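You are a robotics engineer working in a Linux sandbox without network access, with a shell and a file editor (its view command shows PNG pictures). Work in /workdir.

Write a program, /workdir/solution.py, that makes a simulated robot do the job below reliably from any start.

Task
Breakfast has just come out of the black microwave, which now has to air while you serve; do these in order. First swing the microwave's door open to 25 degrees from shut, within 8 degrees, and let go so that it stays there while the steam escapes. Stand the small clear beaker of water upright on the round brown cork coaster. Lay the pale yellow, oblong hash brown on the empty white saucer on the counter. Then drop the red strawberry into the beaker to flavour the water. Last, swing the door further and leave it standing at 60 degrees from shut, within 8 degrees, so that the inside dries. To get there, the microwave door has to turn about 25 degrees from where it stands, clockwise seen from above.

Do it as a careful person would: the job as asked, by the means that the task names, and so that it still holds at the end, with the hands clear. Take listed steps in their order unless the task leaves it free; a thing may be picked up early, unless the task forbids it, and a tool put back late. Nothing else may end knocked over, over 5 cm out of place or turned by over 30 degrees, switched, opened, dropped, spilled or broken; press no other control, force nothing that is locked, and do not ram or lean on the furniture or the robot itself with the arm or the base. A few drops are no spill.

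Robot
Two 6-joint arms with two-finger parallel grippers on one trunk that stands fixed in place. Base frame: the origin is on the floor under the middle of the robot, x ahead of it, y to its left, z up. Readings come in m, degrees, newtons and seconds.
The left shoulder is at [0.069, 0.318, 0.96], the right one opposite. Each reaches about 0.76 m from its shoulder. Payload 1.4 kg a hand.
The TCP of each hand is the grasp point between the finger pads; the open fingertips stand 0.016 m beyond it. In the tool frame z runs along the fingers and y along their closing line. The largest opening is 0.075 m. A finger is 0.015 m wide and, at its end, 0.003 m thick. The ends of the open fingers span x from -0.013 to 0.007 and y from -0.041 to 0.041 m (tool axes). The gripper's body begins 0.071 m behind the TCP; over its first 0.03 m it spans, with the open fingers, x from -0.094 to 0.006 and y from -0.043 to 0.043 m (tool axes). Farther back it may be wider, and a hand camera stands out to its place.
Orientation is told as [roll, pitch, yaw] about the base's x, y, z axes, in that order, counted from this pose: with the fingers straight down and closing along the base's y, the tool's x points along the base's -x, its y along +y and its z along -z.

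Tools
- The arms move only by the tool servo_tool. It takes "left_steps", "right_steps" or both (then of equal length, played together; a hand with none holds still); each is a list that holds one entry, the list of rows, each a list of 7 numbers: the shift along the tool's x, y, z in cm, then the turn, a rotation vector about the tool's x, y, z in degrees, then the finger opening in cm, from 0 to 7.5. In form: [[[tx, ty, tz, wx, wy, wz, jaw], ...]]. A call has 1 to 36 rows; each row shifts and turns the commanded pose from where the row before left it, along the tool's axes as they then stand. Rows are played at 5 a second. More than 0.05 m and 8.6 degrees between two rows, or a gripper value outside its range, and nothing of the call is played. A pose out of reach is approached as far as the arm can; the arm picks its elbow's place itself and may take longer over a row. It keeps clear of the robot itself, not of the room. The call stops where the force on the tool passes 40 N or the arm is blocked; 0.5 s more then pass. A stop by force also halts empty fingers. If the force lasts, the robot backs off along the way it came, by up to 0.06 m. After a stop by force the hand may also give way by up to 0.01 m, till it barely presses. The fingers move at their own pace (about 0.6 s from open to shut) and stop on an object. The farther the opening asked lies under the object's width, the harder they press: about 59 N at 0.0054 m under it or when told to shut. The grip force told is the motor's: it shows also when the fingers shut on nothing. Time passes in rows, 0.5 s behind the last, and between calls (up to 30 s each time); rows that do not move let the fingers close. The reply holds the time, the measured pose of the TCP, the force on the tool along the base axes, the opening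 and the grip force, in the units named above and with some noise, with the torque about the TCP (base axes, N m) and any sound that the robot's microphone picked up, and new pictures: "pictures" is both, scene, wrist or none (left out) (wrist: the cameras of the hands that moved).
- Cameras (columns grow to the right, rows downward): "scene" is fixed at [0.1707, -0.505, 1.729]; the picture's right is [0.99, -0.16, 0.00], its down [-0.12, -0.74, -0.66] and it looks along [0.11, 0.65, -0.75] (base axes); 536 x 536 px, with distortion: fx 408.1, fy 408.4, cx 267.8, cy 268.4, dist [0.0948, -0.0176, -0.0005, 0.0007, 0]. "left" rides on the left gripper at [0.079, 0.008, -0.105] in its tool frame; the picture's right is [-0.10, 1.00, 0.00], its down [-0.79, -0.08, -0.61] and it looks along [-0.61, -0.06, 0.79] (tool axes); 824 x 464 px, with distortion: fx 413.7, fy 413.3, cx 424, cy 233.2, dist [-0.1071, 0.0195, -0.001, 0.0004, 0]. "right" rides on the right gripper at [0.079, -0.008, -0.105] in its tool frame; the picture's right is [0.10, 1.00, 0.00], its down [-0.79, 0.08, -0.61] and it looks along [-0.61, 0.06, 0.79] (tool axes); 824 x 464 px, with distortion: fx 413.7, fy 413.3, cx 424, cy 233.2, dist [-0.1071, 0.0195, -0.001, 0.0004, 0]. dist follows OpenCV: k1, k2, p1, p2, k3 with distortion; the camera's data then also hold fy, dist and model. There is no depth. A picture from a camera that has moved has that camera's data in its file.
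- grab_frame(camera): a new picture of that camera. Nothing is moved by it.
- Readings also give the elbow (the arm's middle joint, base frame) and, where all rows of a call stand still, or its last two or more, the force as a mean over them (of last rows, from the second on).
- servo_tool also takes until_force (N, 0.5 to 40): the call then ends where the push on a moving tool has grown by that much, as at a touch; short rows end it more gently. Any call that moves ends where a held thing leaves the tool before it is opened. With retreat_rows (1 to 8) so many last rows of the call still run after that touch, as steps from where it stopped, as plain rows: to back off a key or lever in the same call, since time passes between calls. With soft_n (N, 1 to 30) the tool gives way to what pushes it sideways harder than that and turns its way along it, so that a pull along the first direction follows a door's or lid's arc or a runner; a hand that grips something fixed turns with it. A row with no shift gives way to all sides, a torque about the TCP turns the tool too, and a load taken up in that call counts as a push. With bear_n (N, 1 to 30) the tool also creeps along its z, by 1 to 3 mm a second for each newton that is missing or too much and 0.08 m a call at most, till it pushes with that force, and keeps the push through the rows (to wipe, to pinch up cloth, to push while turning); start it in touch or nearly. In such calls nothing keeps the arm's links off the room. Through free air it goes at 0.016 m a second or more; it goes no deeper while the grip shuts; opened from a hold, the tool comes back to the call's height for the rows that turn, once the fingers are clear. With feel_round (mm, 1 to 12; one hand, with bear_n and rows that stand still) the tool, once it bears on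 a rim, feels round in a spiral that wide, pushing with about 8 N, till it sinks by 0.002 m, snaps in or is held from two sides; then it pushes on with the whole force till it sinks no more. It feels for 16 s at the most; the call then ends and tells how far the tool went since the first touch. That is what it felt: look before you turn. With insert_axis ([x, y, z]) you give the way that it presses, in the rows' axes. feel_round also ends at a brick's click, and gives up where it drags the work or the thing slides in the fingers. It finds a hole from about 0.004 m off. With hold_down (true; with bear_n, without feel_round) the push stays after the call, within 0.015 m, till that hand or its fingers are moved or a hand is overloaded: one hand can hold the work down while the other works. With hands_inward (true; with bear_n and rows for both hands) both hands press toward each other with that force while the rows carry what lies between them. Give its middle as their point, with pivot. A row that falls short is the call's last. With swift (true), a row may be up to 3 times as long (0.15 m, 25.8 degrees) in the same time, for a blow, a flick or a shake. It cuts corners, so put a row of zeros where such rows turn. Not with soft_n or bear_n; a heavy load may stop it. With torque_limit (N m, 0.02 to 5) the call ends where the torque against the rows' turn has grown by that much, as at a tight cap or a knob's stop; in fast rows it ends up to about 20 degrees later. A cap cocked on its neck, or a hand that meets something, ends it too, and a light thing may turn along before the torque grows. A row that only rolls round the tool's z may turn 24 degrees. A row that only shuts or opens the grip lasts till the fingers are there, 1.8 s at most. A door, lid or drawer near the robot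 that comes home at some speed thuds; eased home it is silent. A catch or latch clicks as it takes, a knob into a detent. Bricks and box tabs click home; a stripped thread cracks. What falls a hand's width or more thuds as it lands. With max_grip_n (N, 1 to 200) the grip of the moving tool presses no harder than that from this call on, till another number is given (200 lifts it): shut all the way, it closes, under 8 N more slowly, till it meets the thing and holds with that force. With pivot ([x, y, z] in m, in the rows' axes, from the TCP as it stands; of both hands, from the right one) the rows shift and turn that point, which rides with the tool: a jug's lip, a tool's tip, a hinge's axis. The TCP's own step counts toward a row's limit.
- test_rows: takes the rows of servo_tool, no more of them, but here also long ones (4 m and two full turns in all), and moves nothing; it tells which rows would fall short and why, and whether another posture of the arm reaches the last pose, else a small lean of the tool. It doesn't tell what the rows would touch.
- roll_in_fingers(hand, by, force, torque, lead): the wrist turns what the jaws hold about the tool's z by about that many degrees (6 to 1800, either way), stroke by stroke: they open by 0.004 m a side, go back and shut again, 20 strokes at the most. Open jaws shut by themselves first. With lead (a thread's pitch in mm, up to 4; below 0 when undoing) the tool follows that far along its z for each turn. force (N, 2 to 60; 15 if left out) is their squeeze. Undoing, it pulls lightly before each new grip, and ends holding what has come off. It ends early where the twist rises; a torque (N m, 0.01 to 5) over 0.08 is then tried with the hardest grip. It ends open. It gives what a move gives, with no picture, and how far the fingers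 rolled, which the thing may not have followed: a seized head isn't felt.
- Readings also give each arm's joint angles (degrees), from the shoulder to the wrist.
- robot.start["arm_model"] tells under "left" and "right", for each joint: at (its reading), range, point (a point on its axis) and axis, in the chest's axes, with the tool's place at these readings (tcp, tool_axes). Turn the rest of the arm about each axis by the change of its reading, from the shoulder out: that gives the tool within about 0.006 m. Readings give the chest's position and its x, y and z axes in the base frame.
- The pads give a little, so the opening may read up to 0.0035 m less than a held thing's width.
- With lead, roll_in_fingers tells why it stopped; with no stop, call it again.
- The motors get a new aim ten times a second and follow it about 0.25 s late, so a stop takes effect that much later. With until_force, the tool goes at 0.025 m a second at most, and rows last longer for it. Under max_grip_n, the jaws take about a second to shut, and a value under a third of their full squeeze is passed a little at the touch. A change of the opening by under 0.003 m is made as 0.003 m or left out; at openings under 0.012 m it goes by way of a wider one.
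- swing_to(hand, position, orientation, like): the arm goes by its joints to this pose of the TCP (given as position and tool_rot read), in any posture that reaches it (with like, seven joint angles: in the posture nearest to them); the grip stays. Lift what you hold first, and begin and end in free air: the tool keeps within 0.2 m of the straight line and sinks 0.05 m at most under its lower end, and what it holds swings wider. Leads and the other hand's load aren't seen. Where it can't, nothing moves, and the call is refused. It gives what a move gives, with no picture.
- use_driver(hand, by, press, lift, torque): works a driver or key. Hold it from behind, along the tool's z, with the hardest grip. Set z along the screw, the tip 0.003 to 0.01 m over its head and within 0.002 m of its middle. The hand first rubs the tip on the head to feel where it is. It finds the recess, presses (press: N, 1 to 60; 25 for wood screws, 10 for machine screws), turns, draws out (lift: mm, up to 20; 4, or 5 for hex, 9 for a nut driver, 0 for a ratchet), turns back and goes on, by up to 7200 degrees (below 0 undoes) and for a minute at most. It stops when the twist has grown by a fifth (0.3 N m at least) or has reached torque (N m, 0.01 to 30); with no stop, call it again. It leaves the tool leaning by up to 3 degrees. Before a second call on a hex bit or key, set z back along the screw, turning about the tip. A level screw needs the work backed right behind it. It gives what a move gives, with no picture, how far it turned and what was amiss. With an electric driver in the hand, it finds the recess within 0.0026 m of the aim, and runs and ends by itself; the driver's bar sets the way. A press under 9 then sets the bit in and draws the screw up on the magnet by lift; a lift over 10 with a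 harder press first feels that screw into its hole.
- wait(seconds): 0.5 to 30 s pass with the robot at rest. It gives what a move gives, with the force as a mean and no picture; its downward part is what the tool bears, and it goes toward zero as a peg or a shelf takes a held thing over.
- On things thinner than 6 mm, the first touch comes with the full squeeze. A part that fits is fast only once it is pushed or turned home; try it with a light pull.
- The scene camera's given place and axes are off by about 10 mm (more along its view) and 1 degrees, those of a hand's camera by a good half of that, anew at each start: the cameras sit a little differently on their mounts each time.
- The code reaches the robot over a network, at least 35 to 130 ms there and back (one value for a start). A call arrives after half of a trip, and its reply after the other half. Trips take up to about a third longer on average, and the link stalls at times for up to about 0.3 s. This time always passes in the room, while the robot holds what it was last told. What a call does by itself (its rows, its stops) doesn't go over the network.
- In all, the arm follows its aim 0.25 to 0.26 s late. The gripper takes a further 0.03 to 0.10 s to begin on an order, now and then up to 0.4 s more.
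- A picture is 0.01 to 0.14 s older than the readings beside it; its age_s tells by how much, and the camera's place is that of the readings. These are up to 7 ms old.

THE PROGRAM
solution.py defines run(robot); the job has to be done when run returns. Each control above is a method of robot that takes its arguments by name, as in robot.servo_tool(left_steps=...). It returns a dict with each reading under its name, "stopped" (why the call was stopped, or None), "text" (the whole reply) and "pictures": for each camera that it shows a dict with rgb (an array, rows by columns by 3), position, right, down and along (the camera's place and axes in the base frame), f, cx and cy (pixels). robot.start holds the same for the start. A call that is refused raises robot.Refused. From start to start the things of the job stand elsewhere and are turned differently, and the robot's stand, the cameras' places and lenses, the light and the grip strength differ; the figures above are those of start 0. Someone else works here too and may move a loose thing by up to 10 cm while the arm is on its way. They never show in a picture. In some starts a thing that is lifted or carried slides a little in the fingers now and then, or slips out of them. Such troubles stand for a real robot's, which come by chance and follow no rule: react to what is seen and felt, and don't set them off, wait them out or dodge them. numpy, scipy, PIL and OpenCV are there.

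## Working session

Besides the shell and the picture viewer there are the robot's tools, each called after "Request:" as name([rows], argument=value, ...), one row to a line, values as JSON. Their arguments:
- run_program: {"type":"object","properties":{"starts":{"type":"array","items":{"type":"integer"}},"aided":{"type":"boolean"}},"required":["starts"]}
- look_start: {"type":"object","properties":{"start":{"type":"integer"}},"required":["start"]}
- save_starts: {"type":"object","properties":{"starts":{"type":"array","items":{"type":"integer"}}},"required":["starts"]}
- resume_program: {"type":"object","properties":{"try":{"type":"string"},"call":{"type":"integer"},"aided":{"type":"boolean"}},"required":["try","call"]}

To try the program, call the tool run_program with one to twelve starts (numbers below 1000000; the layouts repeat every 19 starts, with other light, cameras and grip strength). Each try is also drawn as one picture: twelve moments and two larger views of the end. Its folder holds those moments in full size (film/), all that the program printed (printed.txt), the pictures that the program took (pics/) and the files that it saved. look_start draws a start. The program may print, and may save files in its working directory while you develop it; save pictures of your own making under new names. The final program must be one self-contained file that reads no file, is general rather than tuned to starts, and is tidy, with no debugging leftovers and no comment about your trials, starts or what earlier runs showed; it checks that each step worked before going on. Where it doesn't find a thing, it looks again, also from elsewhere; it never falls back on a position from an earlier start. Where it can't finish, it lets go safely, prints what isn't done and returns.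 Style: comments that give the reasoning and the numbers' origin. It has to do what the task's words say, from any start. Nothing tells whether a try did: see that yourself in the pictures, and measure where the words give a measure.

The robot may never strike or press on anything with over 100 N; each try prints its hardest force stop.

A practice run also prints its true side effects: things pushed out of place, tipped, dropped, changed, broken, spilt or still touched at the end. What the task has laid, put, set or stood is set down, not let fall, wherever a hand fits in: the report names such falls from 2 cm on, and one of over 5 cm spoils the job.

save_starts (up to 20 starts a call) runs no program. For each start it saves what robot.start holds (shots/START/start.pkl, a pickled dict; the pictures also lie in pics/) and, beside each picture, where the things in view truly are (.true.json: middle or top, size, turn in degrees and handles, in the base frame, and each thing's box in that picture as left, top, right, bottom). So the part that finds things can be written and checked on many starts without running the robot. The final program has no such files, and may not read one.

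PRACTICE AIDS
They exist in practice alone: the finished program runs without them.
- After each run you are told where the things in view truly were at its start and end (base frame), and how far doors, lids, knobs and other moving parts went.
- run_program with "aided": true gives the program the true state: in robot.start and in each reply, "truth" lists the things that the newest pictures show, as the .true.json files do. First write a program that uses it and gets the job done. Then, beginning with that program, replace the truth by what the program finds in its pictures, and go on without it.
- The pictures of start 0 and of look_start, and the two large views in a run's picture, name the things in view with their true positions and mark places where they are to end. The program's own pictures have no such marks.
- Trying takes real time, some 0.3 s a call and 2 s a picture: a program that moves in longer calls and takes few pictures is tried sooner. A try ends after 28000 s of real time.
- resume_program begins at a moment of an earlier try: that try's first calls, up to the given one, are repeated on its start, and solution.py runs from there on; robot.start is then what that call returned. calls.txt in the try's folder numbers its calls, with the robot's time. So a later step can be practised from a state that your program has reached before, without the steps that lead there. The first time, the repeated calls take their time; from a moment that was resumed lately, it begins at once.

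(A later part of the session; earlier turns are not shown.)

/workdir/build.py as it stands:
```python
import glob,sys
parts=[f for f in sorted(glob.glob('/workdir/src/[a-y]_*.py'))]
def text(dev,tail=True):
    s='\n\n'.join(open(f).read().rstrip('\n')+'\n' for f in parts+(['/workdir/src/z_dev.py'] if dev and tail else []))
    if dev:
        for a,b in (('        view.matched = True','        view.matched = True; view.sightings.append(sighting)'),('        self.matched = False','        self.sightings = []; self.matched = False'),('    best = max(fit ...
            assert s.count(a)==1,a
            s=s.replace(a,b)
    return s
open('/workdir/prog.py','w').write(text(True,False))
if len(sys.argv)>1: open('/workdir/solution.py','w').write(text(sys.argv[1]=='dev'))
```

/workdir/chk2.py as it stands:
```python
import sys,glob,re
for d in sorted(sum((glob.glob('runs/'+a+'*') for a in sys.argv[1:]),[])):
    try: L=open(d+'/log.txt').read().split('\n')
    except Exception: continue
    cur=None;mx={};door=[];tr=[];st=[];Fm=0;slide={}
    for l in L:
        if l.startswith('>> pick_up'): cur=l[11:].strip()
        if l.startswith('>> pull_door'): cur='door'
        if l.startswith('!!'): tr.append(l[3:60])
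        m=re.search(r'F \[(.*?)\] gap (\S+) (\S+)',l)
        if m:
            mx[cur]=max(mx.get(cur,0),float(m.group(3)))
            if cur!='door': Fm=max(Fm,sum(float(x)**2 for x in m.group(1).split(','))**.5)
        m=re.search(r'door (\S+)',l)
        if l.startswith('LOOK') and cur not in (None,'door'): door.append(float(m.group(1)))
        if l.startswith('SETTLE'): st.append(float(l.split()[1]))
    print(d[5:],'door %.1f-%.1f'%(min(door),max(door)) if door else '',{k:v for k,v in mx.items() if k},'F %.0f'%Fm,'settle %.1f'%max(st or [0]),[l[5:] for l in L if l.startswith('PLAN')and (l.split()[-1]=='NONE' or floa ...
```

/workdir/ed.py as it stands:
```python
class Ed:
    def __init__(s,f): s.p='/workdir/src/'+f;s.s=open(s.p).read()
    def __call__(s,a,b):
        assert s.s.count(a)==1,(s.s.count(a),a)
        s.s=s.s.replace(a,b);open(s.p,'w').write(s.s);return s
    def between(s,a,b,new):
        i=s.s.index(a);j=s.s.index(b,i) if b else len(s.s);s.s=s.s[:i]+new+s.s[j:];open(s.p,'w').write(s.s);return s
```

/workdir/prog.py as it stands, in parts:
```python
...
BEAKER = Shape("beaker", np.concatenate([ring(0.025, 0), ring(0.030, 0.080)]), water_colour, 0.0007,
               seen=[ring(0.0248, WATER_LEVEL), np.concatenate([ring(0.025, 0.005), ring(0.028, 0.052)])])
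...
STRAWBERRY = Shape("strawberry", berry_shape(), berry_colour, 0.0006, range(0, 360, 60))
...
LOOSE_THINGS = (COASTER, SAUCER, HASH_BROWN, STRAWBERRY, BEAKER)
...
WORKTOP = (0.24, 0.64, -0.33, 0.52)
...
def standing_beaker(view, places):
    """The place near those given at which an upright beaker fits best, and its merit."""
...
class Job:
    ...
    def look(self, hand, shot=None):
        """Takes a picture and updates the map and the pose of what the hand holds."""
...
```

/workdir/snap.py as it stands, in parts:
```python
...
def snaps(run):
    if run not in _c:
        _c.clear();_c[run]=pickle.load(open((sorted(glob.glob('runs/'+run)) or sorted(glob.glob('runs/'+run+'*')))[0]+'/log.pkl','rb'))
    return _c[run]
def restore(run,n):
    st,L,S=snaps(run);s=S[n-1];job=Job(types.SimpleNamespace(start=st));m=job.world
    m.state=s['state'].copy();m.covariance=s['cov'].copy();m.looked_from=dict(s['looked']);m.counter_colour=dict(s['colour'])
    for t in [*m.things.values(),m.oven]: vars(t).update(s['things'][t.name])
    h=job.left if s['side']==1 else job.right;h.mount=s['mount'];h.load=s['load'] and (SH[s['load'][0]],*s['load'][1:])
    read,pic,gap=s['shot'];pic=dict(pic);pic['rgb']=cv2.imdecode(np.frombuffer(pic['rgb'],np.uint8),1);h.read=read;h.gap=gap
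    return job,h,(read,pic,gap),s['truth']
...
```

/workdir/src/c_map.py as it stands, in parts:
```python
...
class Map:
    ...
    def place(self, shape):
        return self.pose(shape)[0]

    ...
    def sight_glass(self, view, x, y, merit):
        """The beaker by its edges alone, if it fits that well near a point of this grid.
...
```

```bash
cd /workdir && cat > tmp_a.py <<'EOF'
from snap import *
import time
for run,ns in (('027_start7618',range(26,34)),('025_start5711',range(14,19)),('024_start3811',range(28,34)),('027_start7601',range(1,9)),('027_start7606',range(1,9))):
    for n in ns:
        t0=time.time();job,h,shot,T=restore(run,n);b=job.world.things[BEAKER];k0=b.known,b.held
        v=job.look(h,shot)
        print(run[9:],n,k0,'->',b.known,b.fresh,job.world.place(BEAKER).round(4),'berry held',job.world.things[STRAWBERRY].held,' '.join('v%.1f s%.2f f%.1f x%.0f c%d'%(s.visible,s.support,s.filled,s.surprise,s.by_colour) for s in v.sightings if s.shape is BEAKER),'%.1fs'%(time.time()-t0))
EOF
python tmp_a.py
```

```text
7618 26 (True, False) -> True False [0.3762 0.154  0.8531] berry held True  0.4s
7618 27 (True, False) -> True True [0.3738 0.1542 0.8531] berry held True v0.8 s0.93 f0.4 x5 c0 0.5s
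7618 28 (True, False) -> True True [0.3734 0.1527 0.8531] berry held True v1.0 s0.83 f0.0 x7 c0 0.7s
7618 29 (np.False_, False) -> True True [0.377  0.1498 0.8533] berry held True v1.0 s0.94 f0.3 x1 c0 0.9s
7618 30 (np.False_, False) -> True True [0.3791 0.154  0.8531] berry held True v1.0 s0.84 f0.3 x1 c0 0.5s
7618 31 (np.False_, False) -> True True [0.3741 0.1512 0.8533] berry held True v0.8 s0.91 f0.3 x1 c0 0.9s
7618 32 (np.False_, False) -> False False [0.3737 0.1549 0.8532] berry held False  0.7s
7618 33 (np.False_, False) -> True True [0.3742 0.1539 0.8533] berry held True v0.8 s0.83 f-0.1 x0 c0 1.0s
5711 14 (True, True) -> True False [ 0.3835 -0.0696  0.8481] berry held False  0.4s
5711 15 (True, True) -> True False [ 0.3837 -0.0698  0.8483] berry held False  0.5s
5711 16 (True, False) -> True True [0.4304 0.1314 0.8538] berry held False v1.0 s0.98 f0.3 x0 c0 0.6s
5711 17 (False, False) -> True True [0.5193 0.1927 0.848 ] berry held False v0.9 s0.75 f0.5 x0 c1 0.4s
5711 18 (True, False) -> True True [0.428  0.1251 0.8536] berry held False v0.9 s1.00 f0.1 x0 c0 0.7s
3811 28 (True, False) -> True False [0.3979 0.1155 0.8564] berry held False  0.4s
3811 29 (True, False) -> True True [0.3991 0.117  0.8563] berry held False v1.0 s0.70 f1.0 x2 c0 0.2s
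3811 30 (True, False) -> True True [0.4001 0.1156 0.8565] berry held False v1.0 s0.78 f0.6 x7 c0 0.3s
3811 31 (True, False) -> True True [0.4003 0.1179 0.8562] berry held False v1.0 s0.67 f0.9 x6 c0 0.3s
3811 32 (True, False) -> True True [0.4009 0.1181 0.856 ] berry held False v1.0 s0.72 f0.9 x7 c0 0.3s
3811 33 (True, False) -> True True [0.4005 0.1171 0.8559] berry held False v1.0 s0.73 f1.0 x2 c0 0.3s
7601 1 (False, False) -> False False [0.     0.     0.8524] berry held False  0.6s
7601 2 (False, False) -> False False [0.     0.     0.8475] berry held False  0.5s
7601 3 (False, False) -> True True [ 0.4328 -0.0393  0.8473] berry held False v1.0 s0.94 f0.3 x0 c0 0.5s
7601 4 (False, False) -> True True [ 0.4329 -0.0385  0.8471] berry held False v0.8 s0.94 f0.3 x0 c0 0.4s
7601 5 (False, False) -> True True [ 0.429 -0.036  0.848] berry held False v1.0 s0.97 f0.3 x0 c0 0.5s
7601 6 (False, False) -> True True [ 0.4309 -0.0288  0.8448] berry held False v1.0 s0.95 f0.4 x0 c0 1.1s
7601 7 (False, False) -> True True [ 0.4305 -0.0312  0.845 ] berry held False v1.0 s0.98 f0.4 x0 c0 0.5s
7601 8 (False, False) -> True True [ 0.4282 -0.0312  0.8459] berry held False v0.9 s0.76 f0.4 x1 c1 0.5s
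7606 1 (False, False) -> False False [0.     0.     0.8465] berry held False  0.6s
7606 2 (False, False) -> False False [0.     0.     0.8443] berry held False  0.7s
7606 3 (False, False) -> True True [ 0.467  -0.1214  0.8449] berry held False v1.0 s0.88 f0.5 x0 c0 0.5s
7606 4 (False, False) -> True True [ 0.4663 -0.114   0.8449] berry held False v1.0 s0.90 f0.6 x0 c0 0.4s
7606 5 (False, False) -> True True [ 0.4683 -0.1081  0.8453] berry held False v1.0 s0.92 f0.6 x1 c0 0.5s
7606 6 (False, False) -> True True [ 0.4618 -0.102   0.8469] berry held False v0.9 s0.76 f0.6 x0 c1 0.6s
7606 7 (True, False) -> True True [ 0.4623 -0.1019  0.8468] berry held False v1.0 s0.80 f0.5 x1 c1 0.3s
7606 8 (True, False) -> True True [ 0.4634 -0.1011  0.8471] berry held False v0.6 s0.77 f0.7 x1 c1 0.3s
```

```bash
cd /workdir && cat > tmp_a.py <<'EOF'
from ed import Ed
e=Ed('c_map.py')
e('''        best = max(sightings, key=lambda sighting: sighting.merit, default=None)
        if not best and lost and shape is BEAKER:
            best = self.sight_glass(view, np.arange(*WORKTOP[:2], 0.004), np.arange(*WORKTOP[2:], 0.004), 0.66)
''','''        if shape is BEAKER:  # other pale things have its faint colour too
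            sightings = [sighting for sighting in sightings
                         if standing_beaker(view, sighting.position[None])[1] > 0.5]
        best = max(sightings, key=lambda sighting: sighting.merit, default=None)
        if not best and lost and shape is BEAKER:  # a saucer's rims may fit as well as 0.63
            x, y = (np.arange(*ends, 0.004) for ends in (WORKTOP[:2], WORKTOP[2:]))
            best = self.sight_glass(view, x, y, 0.66)
''')
EOF
python tmp_a.py; python build.py; cat > tmp_b.py <<'EOF'
from snap import *
import time
runs=[d[5:] for d in sorted(glob.glob('runs/02[2457]_*'))][int(sys.argv[1])::2]
for run in runs:
    try: S=snaps(run)[2]
    except Exception: continue
    # sequential survey
    job=None;line=''
    for n in range(1,9):
        j,h,shot,T=restore(run,n)
        if job is None: job=j
        hh=job.left if h.side==1 else job.right;hh.mount=h.mount;hh.read=h.read;hh.gap=h.gap
        v=job.look(hh,shot);b=job.world.things[BEAKER]
        s=[s for s in v.sightings if s.shape is BEAKER]
        line+=('c' if s[0].by_colour else 'e') if s else '.'
    ref=restore(run,13)[0].world
    print(run[9:],line,[((job.world.place(sh)-ref.place(sh))*1000).round().astype(int).tolist()[:2] for sh in LOOSE_THINGS],'old',((restore(run,9)[0].world.place(BEAKER)-ref.place(BEAKER))*1000).round()[:2],flush=True)
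EOF
(python tmp_b.py 0 > o1.txt & python tmp_b.py 1 > o2.txt; wait); cat o1.txt o2.txt
```

```text
1900 ..cccccc [[-1, 0], [-1, -1], [-2, -1], [1, 0], [0, -1]] old [-0. -1.]
1903 ...ccccc [[0, -1], [-1, 1], [0, 0], [-1, 1], [0, 1]] old [0. 1.]
1905 ...c.ecc [[0, 0], [0, -1], [-1, -1], [0, 0], [1, -2]] old [ 1. -2.]
3808 ..e.cecc [[0, 0], [-1, 0], [0, 0], [0, 0], [1, -1]] old [ 0. -1.]
3811 ..cccccc [[0, 0], [1, -1], [1, -1], [0, -1], [0, -1]] old [-0. -1.]
3816 ..ecc.cc [[0, 2], [0, 0], [0, 1], [0, 2], [2, 1]] old [1. 1.]
3818 ..ecccec [[1, 0], [0, 2], [1, 1], [0, 2], [1, 1]] old [0. 1.]
5703 ...ccccc [[0, -1], [0, 0], [0, 0], [0, 2], [1, 0]] old [ 1. -0.]
5711 ..eccccc [[-2, 0], [-2, 0], [-1, 0], [-3, 1], [-3, -1]] old [-4. -1.]
5714 .....ccc [[-1, 0], [-3, -1], [-2, 0], [-1, 3], [1, 0]] old [ 1. -0.]
5718 ..cccccc [[1, -1], [0, 0], [1, 0], [0, 2], [0, 1]] old [0. 1.]
7603 ...ccccc [[0, -1], [0, 0], [0, -1], [0, 1], [1, 0]] old [1. 0.]
7611 ...ccccc [[-1, 1], [-1, 0], [0, 0], [1, 1], [0, 0]] old [0. 0.]
7614 ...c.ccc [[-1, 0], [-1, 1], [-1, 0], [-1, 2], [1, -1]] old [ 1. -1.]
7618 ..eccccc [[0, -1], [0, 0], [0, 0], [0, 1], [-1, 1]] old [-1.  0.]
1902 ...ccccc [[-1, -1], [-1, 1], [-1, -1], [0, -1], [0, -1]] old [-0. -1.]
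1904 ..eccccc [[-1, 0], [0, 4], [0, 1], [1, 2], [0, 0]] old [-0.  0.]
1909 ...ccccc [[0, -2], [0, 0], [1, -1], [0, 0], [0, -1]] old [-0. -1.]
3810 ...ccccc [[0, -1], [-1, 0], [0, 0], [-1, 2], [0, -1]] old [-0. -1.]
3813 ..eccccc [[0, 0], [-1, 1], [-2, 1], [-1, 1], [0, 1]] old [0. 0.]
3817 ..eccccc [[0, -2], [0, 1], [0, -1], [-1, 1], [0, -1]] old [-1. -2.]
5701 ..eccccc [[-1, 0], [-1, 0], [-2, -1], [0, 0], [0, 0]] old [ 0. -1.]
5706 ..cccccc [[0, 0], [0, 0], [-1, 0], [1, 0], [2, -1]] old [ 2. -1.]
5712 ...ccc.c [[-1, -1], [1, 1], [1, -1], [1, 1], [1, -1]] old [ 1. -0.]
5715 ...e.ccc [[0, 1], [0, 1], [0, 2], [0, 3], [2, 0]] old [ 2. -1.]
7601 ..eee.ec [[-2, -2], [-2, -2], [-3, -3], [-2, -3], [0, -3]] old [-1. -2.]
7606 ..eecccc [[0, -1], [0, -1], [-1, -1], [1, -1], [1, -2]] old [-1. -2.]
7612 ...ccc.c [[-1, -1], [1, 2], [1, 0], [1, 1], [1, -1]] old [ 1. -1.]
7615 ...ecccc [[1, 1], [1, 1], [1, 1], [1, 0], [1, -1]] old [-0. -0.]
```

```bash
cd /workdir && awk 'length>110 {print FILENAME": "FNR}' src/[a-y]*.py; python build.py dev && rm -rf /tmp/src_028 && cp -r src /tmp/src_028 && rm -f /tmp/gres*.pkl; free -m; df -h /workdir /tmp | cat
```

```text
               total        used        free      shared  buff/cache   available
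Mem:            3984         377        1971          13        1865        3607
Swap:              0           0           0
Filesystem      Size  Used Avail Use% Mounted on
/dev/vda        252G  5.3G   76G   7% /
/dev/vda        252G  5.3G   76G   7% /
```

Request:
run_program(starts=[7600,7602,7604,7605,7607,7608,7609,7610])

```text
start 7600: the program ran to its end; ended at 259 s after 146 calls; force stops 0; side effects: none; picture: runs/028_start7600/film.png
truly, at the start (base frame, m): microwave door middle [0.493, 0.626, 1.006], turned to -0.0 degrees (shut 0.0, open 100.0); water beaker middle [0.429, -0.019, 0.89], turned -106.0 degrees; cork coaster middle [0.36, 0.124, 0.853], turned -176.0 degrees; hash brown middle [0.453, 0.154, 0.858], turned 3.0 degrees; side saucer middle [0.397, 0.317, 0.863], turned -88.0 degrees; strawberry middle [0.53, -0.042, 0.865], turned 39.0 degrees; funnel middle [0.611, -0.273, 0.97], turned -90.0 degrees; toothpick canister middle [0.385, 0.865, 0.925], turned -90.0 degrees; microwave stop button middle [0.477, 0.399, 0.901], slid to -0.0 (shut 0.0, open 0.002); microwave start button middle [0.477, 0.355, 0.901], slid to -0.0 (shut 0.0, open 0.002); microwave time dial middle [0.468, 0.377, 1.012], turned to 0.0 degrees (shut 0.0, open 330.0); serving board middle [0.689, -0.184, 0.97], turned -90.0 degrees; serving board middle [0.689, -0.152, 0.963], turned -90.0 degrees; jute shopping bag middle [0.414, -0.68, 0.805], turned -90.0 degrees; board rack middle [0.689, -0.104, 0.915], turned -90.0 degrees; serving board middle [0.689, -0.12, 0.985], turned -90.0 degrees
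truly, at the end (base frame, m): microwave door middle [0.32, 0.71, 1.006], turned to 60.1 degrees (shut 0.0, open 100.0); water beaker middle [0.362, 0.125, 0.896], turned -106.0 degrees; cork coaster middle [0.36, 0.124, 0.853], turned -176.0 degrees; hash brown middle [0.401, 0.317, 0.873], turned -77.0 degrees; side saucer middle [0.397, 0.317, 0.863], turned -88.0 degrees; strawberry middle [0.364, 0.117, 0.904], turned 57.0 degrees; kettle lid middle [-0.225, 0.4, 1.06], turned -90.0 degrees; stove kettle middle [-0.237, 0.39, 1.034], turned -140.0 degrees; funnel middle [0.611, -0.273, 0.97], turned -90.0 degrees; toothpick canister middle [0.385, 0.865, 0.925], turned -90.0 degrees
truly, parts that move: microwave door turns from 0 (shut) to 100 (open) degrees: -0 at the start, -0 to 60.1 on the way, 60.1 at the end; microwave stop button slides from 0 (shut) to 2 (open) mm: -0 at the start, -0 to -0 on the way, -0 at the end; microwave start button slides from 0 (shut) to 2 (open) mm: -0 at the start, -0 to -0 on the way, -0 at the end; microwave time dial turns from 0 (shut) to 330 (open) degrees: 0 at the start, 0 to 0 on the way, 0 at the end; microwave turntable turns from 0 (shut) to 90 (open) degrees: 0 at the start, 0 to 0 on the way, 0 at the end

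start 7602: the program ran to its end; ended at 324 s after 197 calls; force stops 0; side effects: none; picture: runs/028_start7602/film.png
truly, at the start (base frame, m): microwave door middle [0.493, 0.626, 1.006], turned to 0.0 degrees (shut 0.0, open 100.0); water beaker middle [0.392, -0.06, 0.89], turned 65.0 degrees; cork coaster middle [0.379, 0.105, 0.853], turned -119.0 degrees; hash brown middle [0.494, 0.18, 0.858], turned -90.0 degrees; side saucer middle [0.389, 0.25, 0.863], turned -90.0 degrees; strawberry middle [0.487, 0.009, 0.865], turned -58.0 degrees; microwave start button middle [0.477, 0.355, 0.901], slid to -0.0 (shut 0.0, open 0.002); microwave stop button middle [0.477, 0.399, 0.901], slid to -0.0 (shut 0.0, open 0.002); microwave time dial middle [0.468, 0.377, 1.012], turned to 0.0 degrees (shut 0.0, open 330.0); funnel middle [0.612, -0.273, 0.97], turned -90.0 degrees; saucer middle [0.629, 0.22, 0.863], turned -80.0 degrees; stone coaster middle [0.568, 0.067, 0.888], turned -90.0 degrees; stone coaster middle [0.568, 0.067, 0.877], turned -90.0 degrees; stone coaster middle [0.569, 0.065, 0.899], turned -90.0 degrees; stone coaster middle [0.568, 0.065, 0.91], turned -90.0 degrees; stone coaster middle [0.569, 0.064, 0.866], turned -90.0 degrees
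truly, at the end (base frame, m): microwave door middle [0.318, 0.712, 1.006], turned to 60.9 degrees (shut 0.0, open 100.0); water beaker middle [0.378, 0.108, 0.896], turned 69.0 degrees; cork coaster middle [0.379, 0.105, 0.853], turned -119.0 degrees; hash brown middle [0.389, 0.249, 0.873], turned -120.0 degrees; side saucer middle [0.389, 0.25, 0.863], turned -90.0 degrees; strawberry middle [0.376, 0.107, 0.913], turned -70.0 degrees; microwave time dial middle [0.468, 0.377, 1.012], turned to 0.0 degrees (shut 0.0, open 330.0); utensil holder middle [0.433, -0.548, 1.237], turned -90.0 degrees; kettle lid middle [-0.225, 0.4, 1.06], turned -90.0 degrees; teaspoon middle [0.423, -0.543, 1.245], turned 77.0 degrees; funnel middle [0.612, -0.273, 0.97], turned -90.0 degrees; stove kettle middle [-0.237, 0.39, 1.034], turned -140.0 degrees; toothpick canister middle [0.385, 0.865, 0.925], turned -90.0 degrees; microwave stop button middle [0.477, 0.399, 0.901], slid to -0.0 (shut 0.0, open 0.002); table fork middle [0.445, -0.537, 1.263], turned 92.0 degrees; microwave start button middle [0.477, 0.355, 0.901], slid to -0.0 (shut 0.0, open 0.002)
truly, parts that move: microwave door turns from 0 (shut) to 100 (open) degrees: 0 at the start, 0 to 60.9 on the way, 60.9 at the end; microwave start button slides from 0 (shut) to 2 (open) mm: -0 at the start, -0 to -0 on the way, -0 at the end; microwave stop button slides from 0 (shut) to 2 (open) mm: -0 at the start, -0 to -0 on the way, -0 at the end; microwave time dial turns from 0 (shut) to 330 (open) degrees: 0 at the start, 0 to 0 on the way, 0 at the end; microwave turntable turns from 0 (shut) to 90 (open) degrees: 0 at the start, 0 to 0 on the way, 0 at the end
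Trouble: the beaker is not to be seen past the strawberry

start 7604: the program ran to its end; ended at 259 s after 159 calls; force stops 0; side effects: none; picture: runs/028_start7604/film.png
truly, at the start (base frame, m): microwave door middle [0.493, 0.676, 1.006], turned to 0.0 degrees (shut 0.0, open 100.0); water beaker middle [0.425, -0.038, 0.89], turned 56.0 degrees; cork coaster middle [0.43, 0.115, 0.853], turned 73.0 degrees; hash brown middle [0.476, 0.23, 0.858], turned -90.0 degrees; side saucer middle [0.371, 0.3, 0.863], turned -90.0 degrees; strawberry middle [0.512, -0.014, 0.865], turned -108.0 degrees; microwave start button middle [0.477, 0.404, 0.901], slid to -0.0 (shut 0.0, open 0.002); funnel middle [0.593, -0.223, 0.97], turned -90.0 degrees; microwave stop button middle [0.477, 0.449, 0.901], slid to -0.0 (shut 0.0, open 0.002); microwave time dial middle [0.468, 0.427, 1.012], turned to 0.0 degrees (shut 0.0, open 330.0); stone coaster middle [0.549, 0.117, 0.888], turned -90.0 degrees; stone coaster middle [0.549, 0.117, 0.877], turned -90.0 degrees; stone coaster middle [0.55, 0.115, 0.899], turned -90.0 degrees; stone coaster middle [0.549, 0.115, 0.91], turned -90.0 degrees; stone coaster middle [0.55, 0.114, 0.866], turned -90.0 degrees; saucer middle [0.611, 0.27, 0.863], turned -80.0 degrees
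truly, at the end (base frame, m): microwave door middle [0.321, 0.758, 1.006], turned to 59.5 degrees (shut 0.0, open 100.0); water beaker middle [0.429, 0.116, 0.896], turned 57.0 degrees; cork coaster middle [0.43, 0.115, 0.853], turned 73.0 degrees; hash brown middle [0.374, 0.301, 0.873], turned -71.0 degrees; side saucer middle [0.371, 0.3, 0.863], turned -90.0 degrees; strawberry middle [0.431, 0.117, 0.912], turned -90.0 degrees; toothpick canister middle [0.385, 0.915, 0.925], turned -90.0 degrees; funnel middle [0.593, -0.223, 0.97], turned -90.0 degrees; kettle lid middle [-0.225, 0.45, 1.06], turned -90.0 degrees; stove kettle middle [-0.237, 0.44, 1.034], turned -140.0 degrees
truly, parts that move: microwave door turns from 0 (shut) to 100 (open) degrees: 0 at the start, 0 to 59.6 on the way, 59.5 at the end; microwave start button slides from 0 (shut) to 2 (open) mm: -0 at the start, -0 to -0 on the way, -0 at the end; microwave stop button slides from 0 (shut) to 2 (open) mm: -0 at the start, -0 to -0 on the way, -0 at the end; microwave time dial turns from 0 (shut) to 330 (open) degrees: 0 at the start, 0 to 0 on the way, 0 at the end; microwave turntable turns from 0 (shut) to 90 (open) degrees: 0 at the start, 0 to 0 on the way, 0 at the end

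start 7605: the program ran to its end; ended at 282 s after 161 calls; force stops 0; side effects: none; picture: runs/028_start7605/film.png
truly, at the start (base frame, m): microwave door middle [0.493, 0.676, 1.006], turned to 0.0 degrees (shut 0.0, open 100.0); water beaker middle [0.382, -0.134, 0.89], turned -27.0 degrees; cork coaster middle [0.36, 0.11, 0.853], turned 87.0 degrees; hash brown middle [0.473, 0.182, 0.858], turned -92.0 degrees; side saucer middle [0.384, 0.389, 0.863], turned -91.0 degrees; strawberry middle [0.367, 0.19, 0.865], turned -15.0 degrees; microwave start button middle [0.477, 0.404, 0.901], slid to -0.0 (shut 0.0, open 0.002); microwave stop button middle [0.477, 0.449, 0.901], slid to -0.0 (shut 0.0, open 0.002); microwave time dial middle [0.468, 0.427, 1.012], turned to 0.0 degrees (shut 0.0, open 330.0); funnel middle [0.6, -0.223, 0.97], turned -90.0 degrees; stone coaster middle [0.556, 0.117, 0.888], turned -90.0 degrees; stone coaster middle [0.556, 0.117, 0.877], turned -90.0 degrees; stone coaster middle [0.557, 0.115, 0.899], turned -90.0 degrees; stone coaster middle [0.556, 0.115, 0.91], turned -90.0 degrees; saucer middle [0.618, 0.27, 0.863], turned -80.0 degrees; stone coaster middle [0.557, 0.114, 0.866], turned -90.0 degrees
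truly, at the end (base frame, m): microwave door middle [0.321, 0.759, 1.006], turned to 59.6 degrees (shut 0.0, open 100.0); water beaker middle [0.359, 0.111, 0.896], turned -26.0 degrees; cork coaster middle [0.36, 0.11, 0.853], turned 86.0 degrees; hash brown middle [0.379, 0.381, 0.873], turned -121.0 degrees; side saucer middle [0.384, 0.389, 0.863], turned -91.0 degrees; strawberry middle [0.353, 0.112, 0.907], turned -77.0 degrees; kettle lid middle [-0.225, 0.45, 1.06], turned -90.0 degrees; stove kettle middle [-0.237, 0.44, 1.034], turned -140.0 degrees; funnel middle [0.6, -0.223, 0.97], turned -90.0 degrees; toothpick canister middle [0.385, 0.915, 0.925], turned -90.0 degrees; frying pan middle [-0.312, 0.72, 0.963], turned -15.0 degrees
truly, parts that move: microwave door turns from 0 (shut) to 100 (open) degrees: 0 at the start, 0 to 59.6 on the way, 59.6 at the end; microwave start button slides from 0 (shut) to 2 (open) mm: -0 at the start, -0 to -0 on the way, -0 at the end; microwave stop button slides from 0 (shut) to 2 (open) mm: -0 at the start, -0 to -0 on the way, -0 at the end; microwave time dial turns from 0 (shut) to 330 (open) degrees: 0 at the start, 0 to 0 on the way, 0 at the end; microwave turntable turns from 0 (shut) to 90 (open) degrees: 0 at the start, 0 to 0 on the way, 0 at the end
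Trouble: the hash brown is not in front of the hand
Trouble: the hash brown slipped out of the fingers

start 7607: the program ran to its end; ended at 266 s after 160 calls; force stops 0; side effects: none; picture: runs/028_start7607/film.png
truly, at the start (base frame, m): microwave door middle [0.493, 0.626, 1.006], turned to 0.0 degrees (shut 0.0, open 100.0); water beaker middle [0.473, -0.03, 0.89], turned 78.0 degrees; cork coaster middle [0.376, 0.162, 0.853], turned -179.0 degrees; hash brown middle [0.513, 0.189, 0.858], turned 85.0 degrees; side saucer middle [0.395, 0.318, 0.863], turned -108.0 degrees; strawberry middle [0.505, 0.082, 0.865], turned 34.0 degrees; microwave start button middle [0.477, 0.355, 0.901], slid to -0.0 (shut 0.0, open 0.002); microwave stop button middle [0.477, 0.399, 0.901], slid to -0.0 (shut 0.0, open 0.002); microwave time dial middle [0.468, 0.377, 1.012], turned to 0.0 degrees (shut 0.0, open 330.0); funnel middle [0.658, -0.273, 0.97], turned -90.0 degrees; saucer middle [0.675, 0.22, 0.863], turned -80.0 degrees; stone coaster middle [0.614, 0.067, 0.888], turned -90.0 degrees; stone coaster middle [0.614, 0.067, 0.877], turned -90.0 degrees; stone coaster middle [0.614, 0.065, 0.91], turned -90.0 degrees; stone coaster middle [0.615, 0.065, 0.899], turned -90.0 degrees; stone coaster middle [0.615, 0.064, 0.866], turned -90.0 degrees
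truly, at the end (base frame, m): microwave door middle [0.32, 0.709, 1.006], turned to 59.7 degrees (shut 0.0, open 100.0); water beaker middle [0.374, 0.164, 0.896], turned 79.0 degrees; cork coaster middle [0.376, 0.162, 0.853], turned -179.0 degrees; hash brown middle [0.396, 0.319, 0.873], turned 26.0 degrees; side saucer middle [0.395, 0.318, 0.863], turned -108.0 degrees; strawberry middle [0.376, 0.159, 0.913], turned 39.0 degrees; kettle lid middle [-0.225, 0.4, 1.06], turned -90.0 degrees; stove kettle middle [-0.237, 0.39, 1.034], turned -140.0 degrees; toothpick canister middle [0.385, 0.865, 0.925], turned -90.0 degrees; frying pan middle [-0.312, 0.67, 0.963], turned -15.0 degrees; funnel middle [0.658, -0.273, 0.97], turned -90.0 degrees
truly, parts that move: microwave door turns from 0 (shut) to 100 (open) degrees: 0 at the start, 0 to 59.7 on the way, 59.7 at the end; microwave start button slides from 0 (shut) to 2 (open) mm: -0 at the start, -0 to -0 on the way, -0 at the end; microwave stop button slides from 0 (shut) to 2 (open) mm: -0 at the start, -0 to -0 on the way, -0 at the end; microwave time dial turns from 0 (shut) to 330 (open) degrees: 0 at the start, 0 to 0 on the way, 0 at the end; microwave turntable turns from 0 (shut) to 90 (open) degrees: 0 at the start, 0 to 0 on the way, 0 at the end

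start 7608: the program ran to its end; ended at 244 s after 147 calls; force stops 0; side effects: none; picture: runs/028_start7608/film.png
truly, at the start (base frame, m): microwave door middle [0.493, 0.626, 1.006], turned to 0.0 degrees (shut 0.0, open 100.0); water beaker middle [0.475, -0.005, 0.89], turned -88.0 degrees; cork coaster middle [0.365, 0.116, 0.853], turned 4.0 degrees; hash brown middle [0.488, 0.18, 0.858], turned -90.0 degrees; side saucer middle [0.375, 0.263, 0.863], turned 167.0 degrees; strawberry middle [0.361, -0.008, 0.865], turned -156.0 degrees; microwave start button middle [0.477, 0.355, 0.901], slid to -0.0 (shut 0.0, open 0.002); microwave stop button middle [0.477, 0.399, 0.901], slid to -0.0 (shut 0.0, open 0.002); microwave time dial middle [0.468, 0.377, 1.012], turned to 0.0 degrees (shut 0.0, open 330.0); stone coaster middle [0.562, 0.067, 0.888], turned -90.0 degrees; stone coaster middle [0.562, 0.067, 0.877], turned -90.0 degrees; saucer middle [0.623, 0.22, 0.863], turned -80.0 degrees; stone coaster middle [0.563, 0.065, 0.899], turned -90.0 degrees; stone coaster middle [0.562, 0.065, 0.91], turned -90.0 degrees; stone coaster middle [0.563, 0.064, 0.866], turned -90.0 degrees; stone coaster middle [0.565, 0.064, 0.855], turned -90.0 degrees
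truly, at the end (base frame, m): microwave door middle [0.32, 0.71, 1.006], turned to 60.0 degrees (shut 0.0, open 100.0); water beaker middle [0.365, 0.118, 0.896], turned -85.0 degrees; cork coaster middle [0.365, 0.116, 0.853], turned 4.0 degrees; hash brown middle [0.374, 0.262, 0.873], turned -130.0 degrees; side saucer middle [0.375, 0.263, 0.863], turned 167.0 degrees; strawberry middle [0.369, 0.125, 0.913], turned 175.0 degrees; kettle lid middle [-0.225, 0.4, 1.06], turned -90.0 degrees; stove kettle middle [-0.237, 0.39, 1.034], turned -140.0 degrees; funnel middle [0.606, -0.273, 0.97], turned -90.0 degrees; toothpick canister middle [0.385, 0.865, 0.925], turned -90.0 degrees; frying pan middle [-0.312, 0.67, 0.963], turned -15.0 degrees
truly, parts that move: microwave door turns from 0 (shut) to 100 (open) degrees: 0 at the start, 0 to 60 on the way, 60 at the end; microwave start button slides from 0 (shut) to 2 (open) mm: -0 at the start, -0 to -0 on the way, -0 at the end; microwave stop button slides from 0 (shut) to 2 (open) mm: -0 at the start, -0 to -0 on the way, -0 at the end; microwave time dial turns from 0 (shut) to 330 (open) degrees: 0 at the start, 0 to 0 on the way, 0 at the end; microwave turntable turns from 0 (shut) to 90 (open) degrees: 0 at the start, 0 to 0 on the way, 0 at the end

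start 7609: the program ran to its end; ended at 246 s after 147 calls; force stops 0; side effects: none; picture: runs/028_start7609/film.png
truly, at the start (base frame, m): microwave door middle [0.493, 0.626, 1.006], turned to 0.0 degrees (shut 0.0, open 100.0); water beaker middle [0.42, -0.089, 0.89], turned 129.0 degrees; cork coaster middle [0.377, 0.081, 0.853], turned -86.0 degrees; hash brown middle [0.547, 0.18, 0.858], turned -90.0 degrees; side saucer middle [0.402, 0.267, 0.863], turned 55.0 degrees; strawberry middle [0.427, 0.002, 0.865], turned -29.0 degrees; microwave start button middle [0.477, 0.355, 0.901], slid to -0.0 (shut 0.0, open 0.002); microwave time dial middle [0.468, 0.377, 1.012], turned to 0.0 degrees (shut 0.0, open 330.0); funnel middle [0.665, -0.273, 0.97], turned -90.0 degrees; saucer middle [0.682, 0.22, 0.863], turned -80.0 degrees; stone coaster middle [0.621, 0.067, 0.888], turned -90.0 degrees; stone coaster middle [0.621, 0.067, 0.877], turned -90.0 degrees; stone coaster middle [0.621, 0.065, 0.91], turned -90.0 degrees; stone coaster middle [0.622, 0.065, 0.899], turned -90.0 degrees; stone coaster middle [0.622, 0.064, 0.866], turned -90.0 degrees; stone coaster middle [0.624, 0.064, 0.855], turned -90.0 degrees
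truly, at the end (base frame, m): microwave door middle [0.319, 0.711, 1.006], turned to 60.3 degrees (shut 0.0, open 100.0); water beaker middle [0.378, 0.08, 0.896], turned 128.0 degrees; cork coaster middle [0.377, 0.081, 0.853], turned -86.0 degrees; hash brown middle [0.401, 0.267, 0.873], turned -120.0 degrees; side saucer middle [0.402, 0.267, 0.863], turned 55.0 degrees; strawberry middle [0.37, 0.078, 0.904], turned 47.0 degrees; toothpick canister middle [0.385, 0.865, 0.925], turned -90.0 degrees; utensil holder middle [0.433, -0.548, 1.237], turned -90.0 degrees; teaspoon middle [0.423, -0.543, 1.245], turned 77.0 degrees; table fork middle [0.445, -0.537, 1.263], turned 92.0 degrees; kettle lid middle [-0.225, 0.4, 1.06], turned -90.0 degrees; stove kettle middle [-0.237, 0.39, 1.034], turned -140.0 degrees
truly, parts that move: microwave door turns from 0 (shut) to 100 (open) degrees: 0 at the start, 0 to 60.3 on the way, 60.3 at the end; microwave start button slides from 0 (shut) to 2 (open) mm: -0 at the start, -0 to -0 on the way, -0 at the end; microwave time dial turns from 0 (shut) to 330 (open) degrees: 0 at the start, 0 to 0 on the way, 0 at the end; microwave stop button slides from 0 (shut) to 2 (open) mm: -0 at the start, -0 to -0 on the way, -0 at the end; microwave turntable turns from 0 (shut) to 90 (open) degrees: 0 at the start, 0 to 0 on the way, 0 at the end

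start 7610: the program ran to its end; ended at 269 s after 156 calls; force stops 0; side effects: none; picture: runs/028_start7610/film.png
truly, at the start (base frame, m): microwave door middle [0.493, 0.626, 1.006], turned to -0.0 degrees (shut 0.0, open 100.0); water beaker middle [0.407, -0.109, 0.89], turned -153.0 degrees; cork coaster middle [0.362, 0.167, 0.853], turned -101.0 degrees; hash brown middle [0.498, 0.088, 0.858], turned -84.0 degrees; side saucer middle [0.418, 0.335, 0.863], turned 95.0 degrees; strawberry middle [0.396, 0.001, 0.865], turned 154.0 degrees; toothpick canister middle [0.385, 0.865, 0.925], turned -90.0 degrees; microwave stop button middle [0.477, 0.399, 0.901], slid to -0.0 (shut 0.0, open 0.002); microwave start button middle [0.477, 0.355, 0.901], slid to -0.0 (shut 0.0, open 0.002); microwave time dial middle [0.468, 0.377, 1.012], turned to 0.0 degrees (shut 0.0, open 330.0); jute shopping bag middle [0.414, -0.68, 0.805], turned -90.0 degrees
truly, at the end (base frame, m): microwave door middle [0.318, 0.713, 1.006], turned to 60.9 degrees (shut 0.0, open 100.0); water beaker middle [0.364, 0.169, 0.896], turned -153.0 degrees; cork coaster middle [0.362, 0.167, 0.853], turned -101.0 degrees; hash brown middle [0.422, 0.334, 0.873], turned -5.0 degrees; side saucer middle [0.419, 0.335, 0.863], turned 94.0 degrees; strawberry middle [0.366, 0.166, 0.904], turned 152.0 degrees; kettle lid middle [-0.225, 0.4, 1.06], turned -90.0 degrees; stove kettle middle [-0.237, 0.39, 1.034], turned -140.0 degrees; toothpick canister middle [0.385, 0.865, 0.925], turned -90.0 degrees; funnel middle [0.633, -0.257, 0.97], turned -90.0 degrees; frying pan middle [-0.312, 0.67, 0.963], turned -15.0 degrees
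truly, parts that move: microwave door turns from 0 (shut) to 100 (open) degrees: -0 at the start, -0 to 60.9 on the way, 60.9 at the end; microwave stop button slides from 0 (shut) to 2 (open) mm: -0 at the start, -0 to -0 on the way, -0 at the end; microwave start button slides from 0 (shut) to 2 (open) mm: -0 at the start, -0 to -0 on the way, -0 at the end; microwave time dial turns from 0 (shut) to 330 (open) degrees: 0 at the start, 0 to 0 on the way, 0 at the end; microwave turntable turns from 0 (shut) to 90 (open) degrees: 0 at the start, 0 to 0 on the way, 0 at the end
```

```bash
cd /workdir && python chk2.py 028 | cut -c1-260; grep -n "LOOK\|>>\|!!\|PLAN\|JAW\|RED" runs/028_start7602/log.txt | sed -n '/pick_up strawberry/,$p' | cut -c1-230 | head -60
```

```text
028_start7600 door 23.9-24.7 {'door': 38.0, 'beaker': 15.4, 'hash brown': 2.7, 'strawberry': 2.1} F 10 settle 9.0 ['hash brown 5.8 left [ 0.  0.  0. -6.  0.]'] [] END 582s
028_start7602 door 23.3-24.3 {'door': 40.3, 'beaker': 14.9, 'hash brown': 2.7, 'strawberry': 2.9} F 14 settle 9.0 [] ['look_around the beaker is not to be seen past the strawbe', 'set_down the beaker is not to be seen past the strawberry'] END 737s
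028_start7604 door 24.4-25.7 {'door': 35.7, 'beaker': 10.2, 'hash brown': 3.5, 'strawberry': 5.2} F 12 settle 10.3 ['hash brown 5.2 left [ 0.  0.  0. -6.  0.]'] [] END 576s
028_start7605 door 22.7-24.0 {'door': 41.7, 'beaker': 14.4, 'hash brown': 2.5, 'strawberry': 2.2} F 9 settle 7.0 ['hash brown 5.4 left [180.   0.  30.   6.   0.]', 'hash brown 8.5 left [ 0.   -8.   38.   -6.   -0.01]', 'strawberry 6.9 left [  0 -36  40 -18   0
028_start7607 door 24.8-25.4 {'door': 35.0, 'beaker': 15.7, 'hash brown': 6.0, 'strawberry': 2.1} F 17 settle 9.0 [] [] END 600s
028_start7608 door 24.2-24.6 {'door': 34.2, 'beaker': 14.9, 'hash brown': 3.2, 'strawberry': 2.6} F 10 settle 11.7 [] [] END 546s
028_start7609 door 24.3-24.7 {'door': 38.8, 'beaker': 15.5, 'hash brown': 2.6, 'strawberry': 2.0} F 15 settle 9.4 ['hash brown 7.7 left [ 0.  0. 15. -6.  0.]', 'hash brown 4.8 left [ 0.    0.   15.   -6.   -0.01]'] [] END 560s
028_start7610 door 23.9-24.4 {'door': 39.3, 'beaker': 16.0, 'hash brown': 3.5, 'strawberry': 2.6} F 13 settle 9.2 ['hash brown 10.4 left [180.     0.    46.     6.     0.01]', 'hash brown 10.0 left [180.     0.    46.     6.     0.01]', 'hash brown 10.4 left [
144:>> pick_up strawberry
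145:PLAN strawberry 3.5 right [  0 -12 -10  10   0]
150:LOOK 23 r lev 0.8470 door 24.1 stra v1.0 s1.00 f1.0 x2|  
158:LOOK 24 r lev 0.8470 door 24.1 stra v1.0 s1.00 f1.0 x0|  
166:LOOK 25 r lev 0.8470 door 24.1 stra v1.0 s1.00 f1.0 x0|  
185:LOOK 26 r lev 0.8470 door 24.1   HELD strawberry [-6.1 -0.5 25.8] rot [  7.  -7. -57.] v0.6 s0.93 true []
186:>> set_down 
191:LOOK 27 r lev 0.8470 door 24.1 coas v0.5 s1.00 f0.7 x1|  HELD strawberry [-5.2 -0.9 28. ] rot [ 16.  16. -57.] v0.6 s0.93 true []
192:>> look_around 
193:!! look_around the beaker is not to be seen past the strawberry
194:!! set_down the beaker is not to be seen past the strawberry
195:>> recover 
196:JAW 0 right true [0.3849 0.1029 0.9732] h-72 t25 lean1 z-level 0.1261
198:>> put_aside 
203:LOOK 28 r lev 0.8470 door 24.1   HELD strawberry [-7.8 -1.2 25.9] rot [ -7.  -8. -53.] v0.6 s0.92 true []
204:>> let_go 
210:JAW 0.041 right true [ 0.4303 -0.0522  0.8736] h-71 t14 lean-0 z-level 0.0265
214:>> confirm 
216:RED 0.000
217:LOOK 29 r lev 0.8471 door 24.1 stra v1.0 s0.92 f0.9 x0|  
218:>> pick_up strawberry
220:PLAN strawberry 1.3 right [180   0  20   0   0]
224:RED 0.000
225:LOOK 30 r lev 0.8469 door 24.1 coas v0.4 s0.88 f0.8 x0| stra v1.0 s0.98 f0.7 x2|  
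232:RED 0.000
233:LOOK 31 r lev 0.8468 door 24.1 coas v0.4 s0.92 f0.8 x1| stra v1.0 s0.92 f0.7 x1|  
238:RED 0.000
239:LOOK 32 r lev 0.8467 door 24.1 coas v0.4 s0.92 f0.8 x0| stra v1.0 s0.89 f0.6 x2|  
255:LOOK 33 r lev 0.8467 door 24.1   HELD strawberry [ 2.3  0.2 21.8] rot [  3.   5. -66.] v0.6 s0.90 true []
256:>> set_down 
262:LOOK 34 r lev 0.8468 door 24.1 hash v0.2 s0.93 f0.9 x6| beak v0.8 s0.74 f0.4 x4|  HELD strawberry [ 2.5  0.2 22. ] rot [ 11.  12. -98.] v0.6 s0.95 true []
263:>> let_go 
269:JAW 0.041 right true [0.3767 0.0986 0.9611] h90 t31 lean1 z-level 0.1143
273:>> confirm 
275:RED 0.345
276:LOOK 35 r lev 0.8469 door 23.3 coas v0.2 s1.00 f0.9 x0| sauc v0.6 s0.73 f0.5 x1| hash v0.6 s0.89 f0.9 x6| beak v0.9 s0.86 f0.3 x2| hand v0.5 s0.76 f1.0 x3| door v0.5 s1.00 f0.7 x14| LOST ['strawberry'] 
277:>> pull_door 
282:LOOK 36 l lev 0.8470 door 23.8 hand v0.7 s0.75 f0.8 x3| door v0.4 s0.80 f0.7 x2| LOST ['strawberry'] 
290:JAW 0 left true [0.3018 0.5151 1.0139] h35 t75 lean-0 z-level 0.1670
294:JAW 0.027 left true [0.1576 0.681  1.0171] h14 t76 lean-0 z-level 0.1701
299:LOOK 37 l lev 0.8470 door 59.5  LOST ['strawberry'] 
300:>> see_door 
301:>> inspect 
304:LOOK 38 l lev 0.8470 door 59.5  LOST ['strawberry'] 
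307:LOOK 39 l lev 0.8470 door 60.2 door v0.5 s0.74 f0.7 x1| LOST ['strawberry'] 
```

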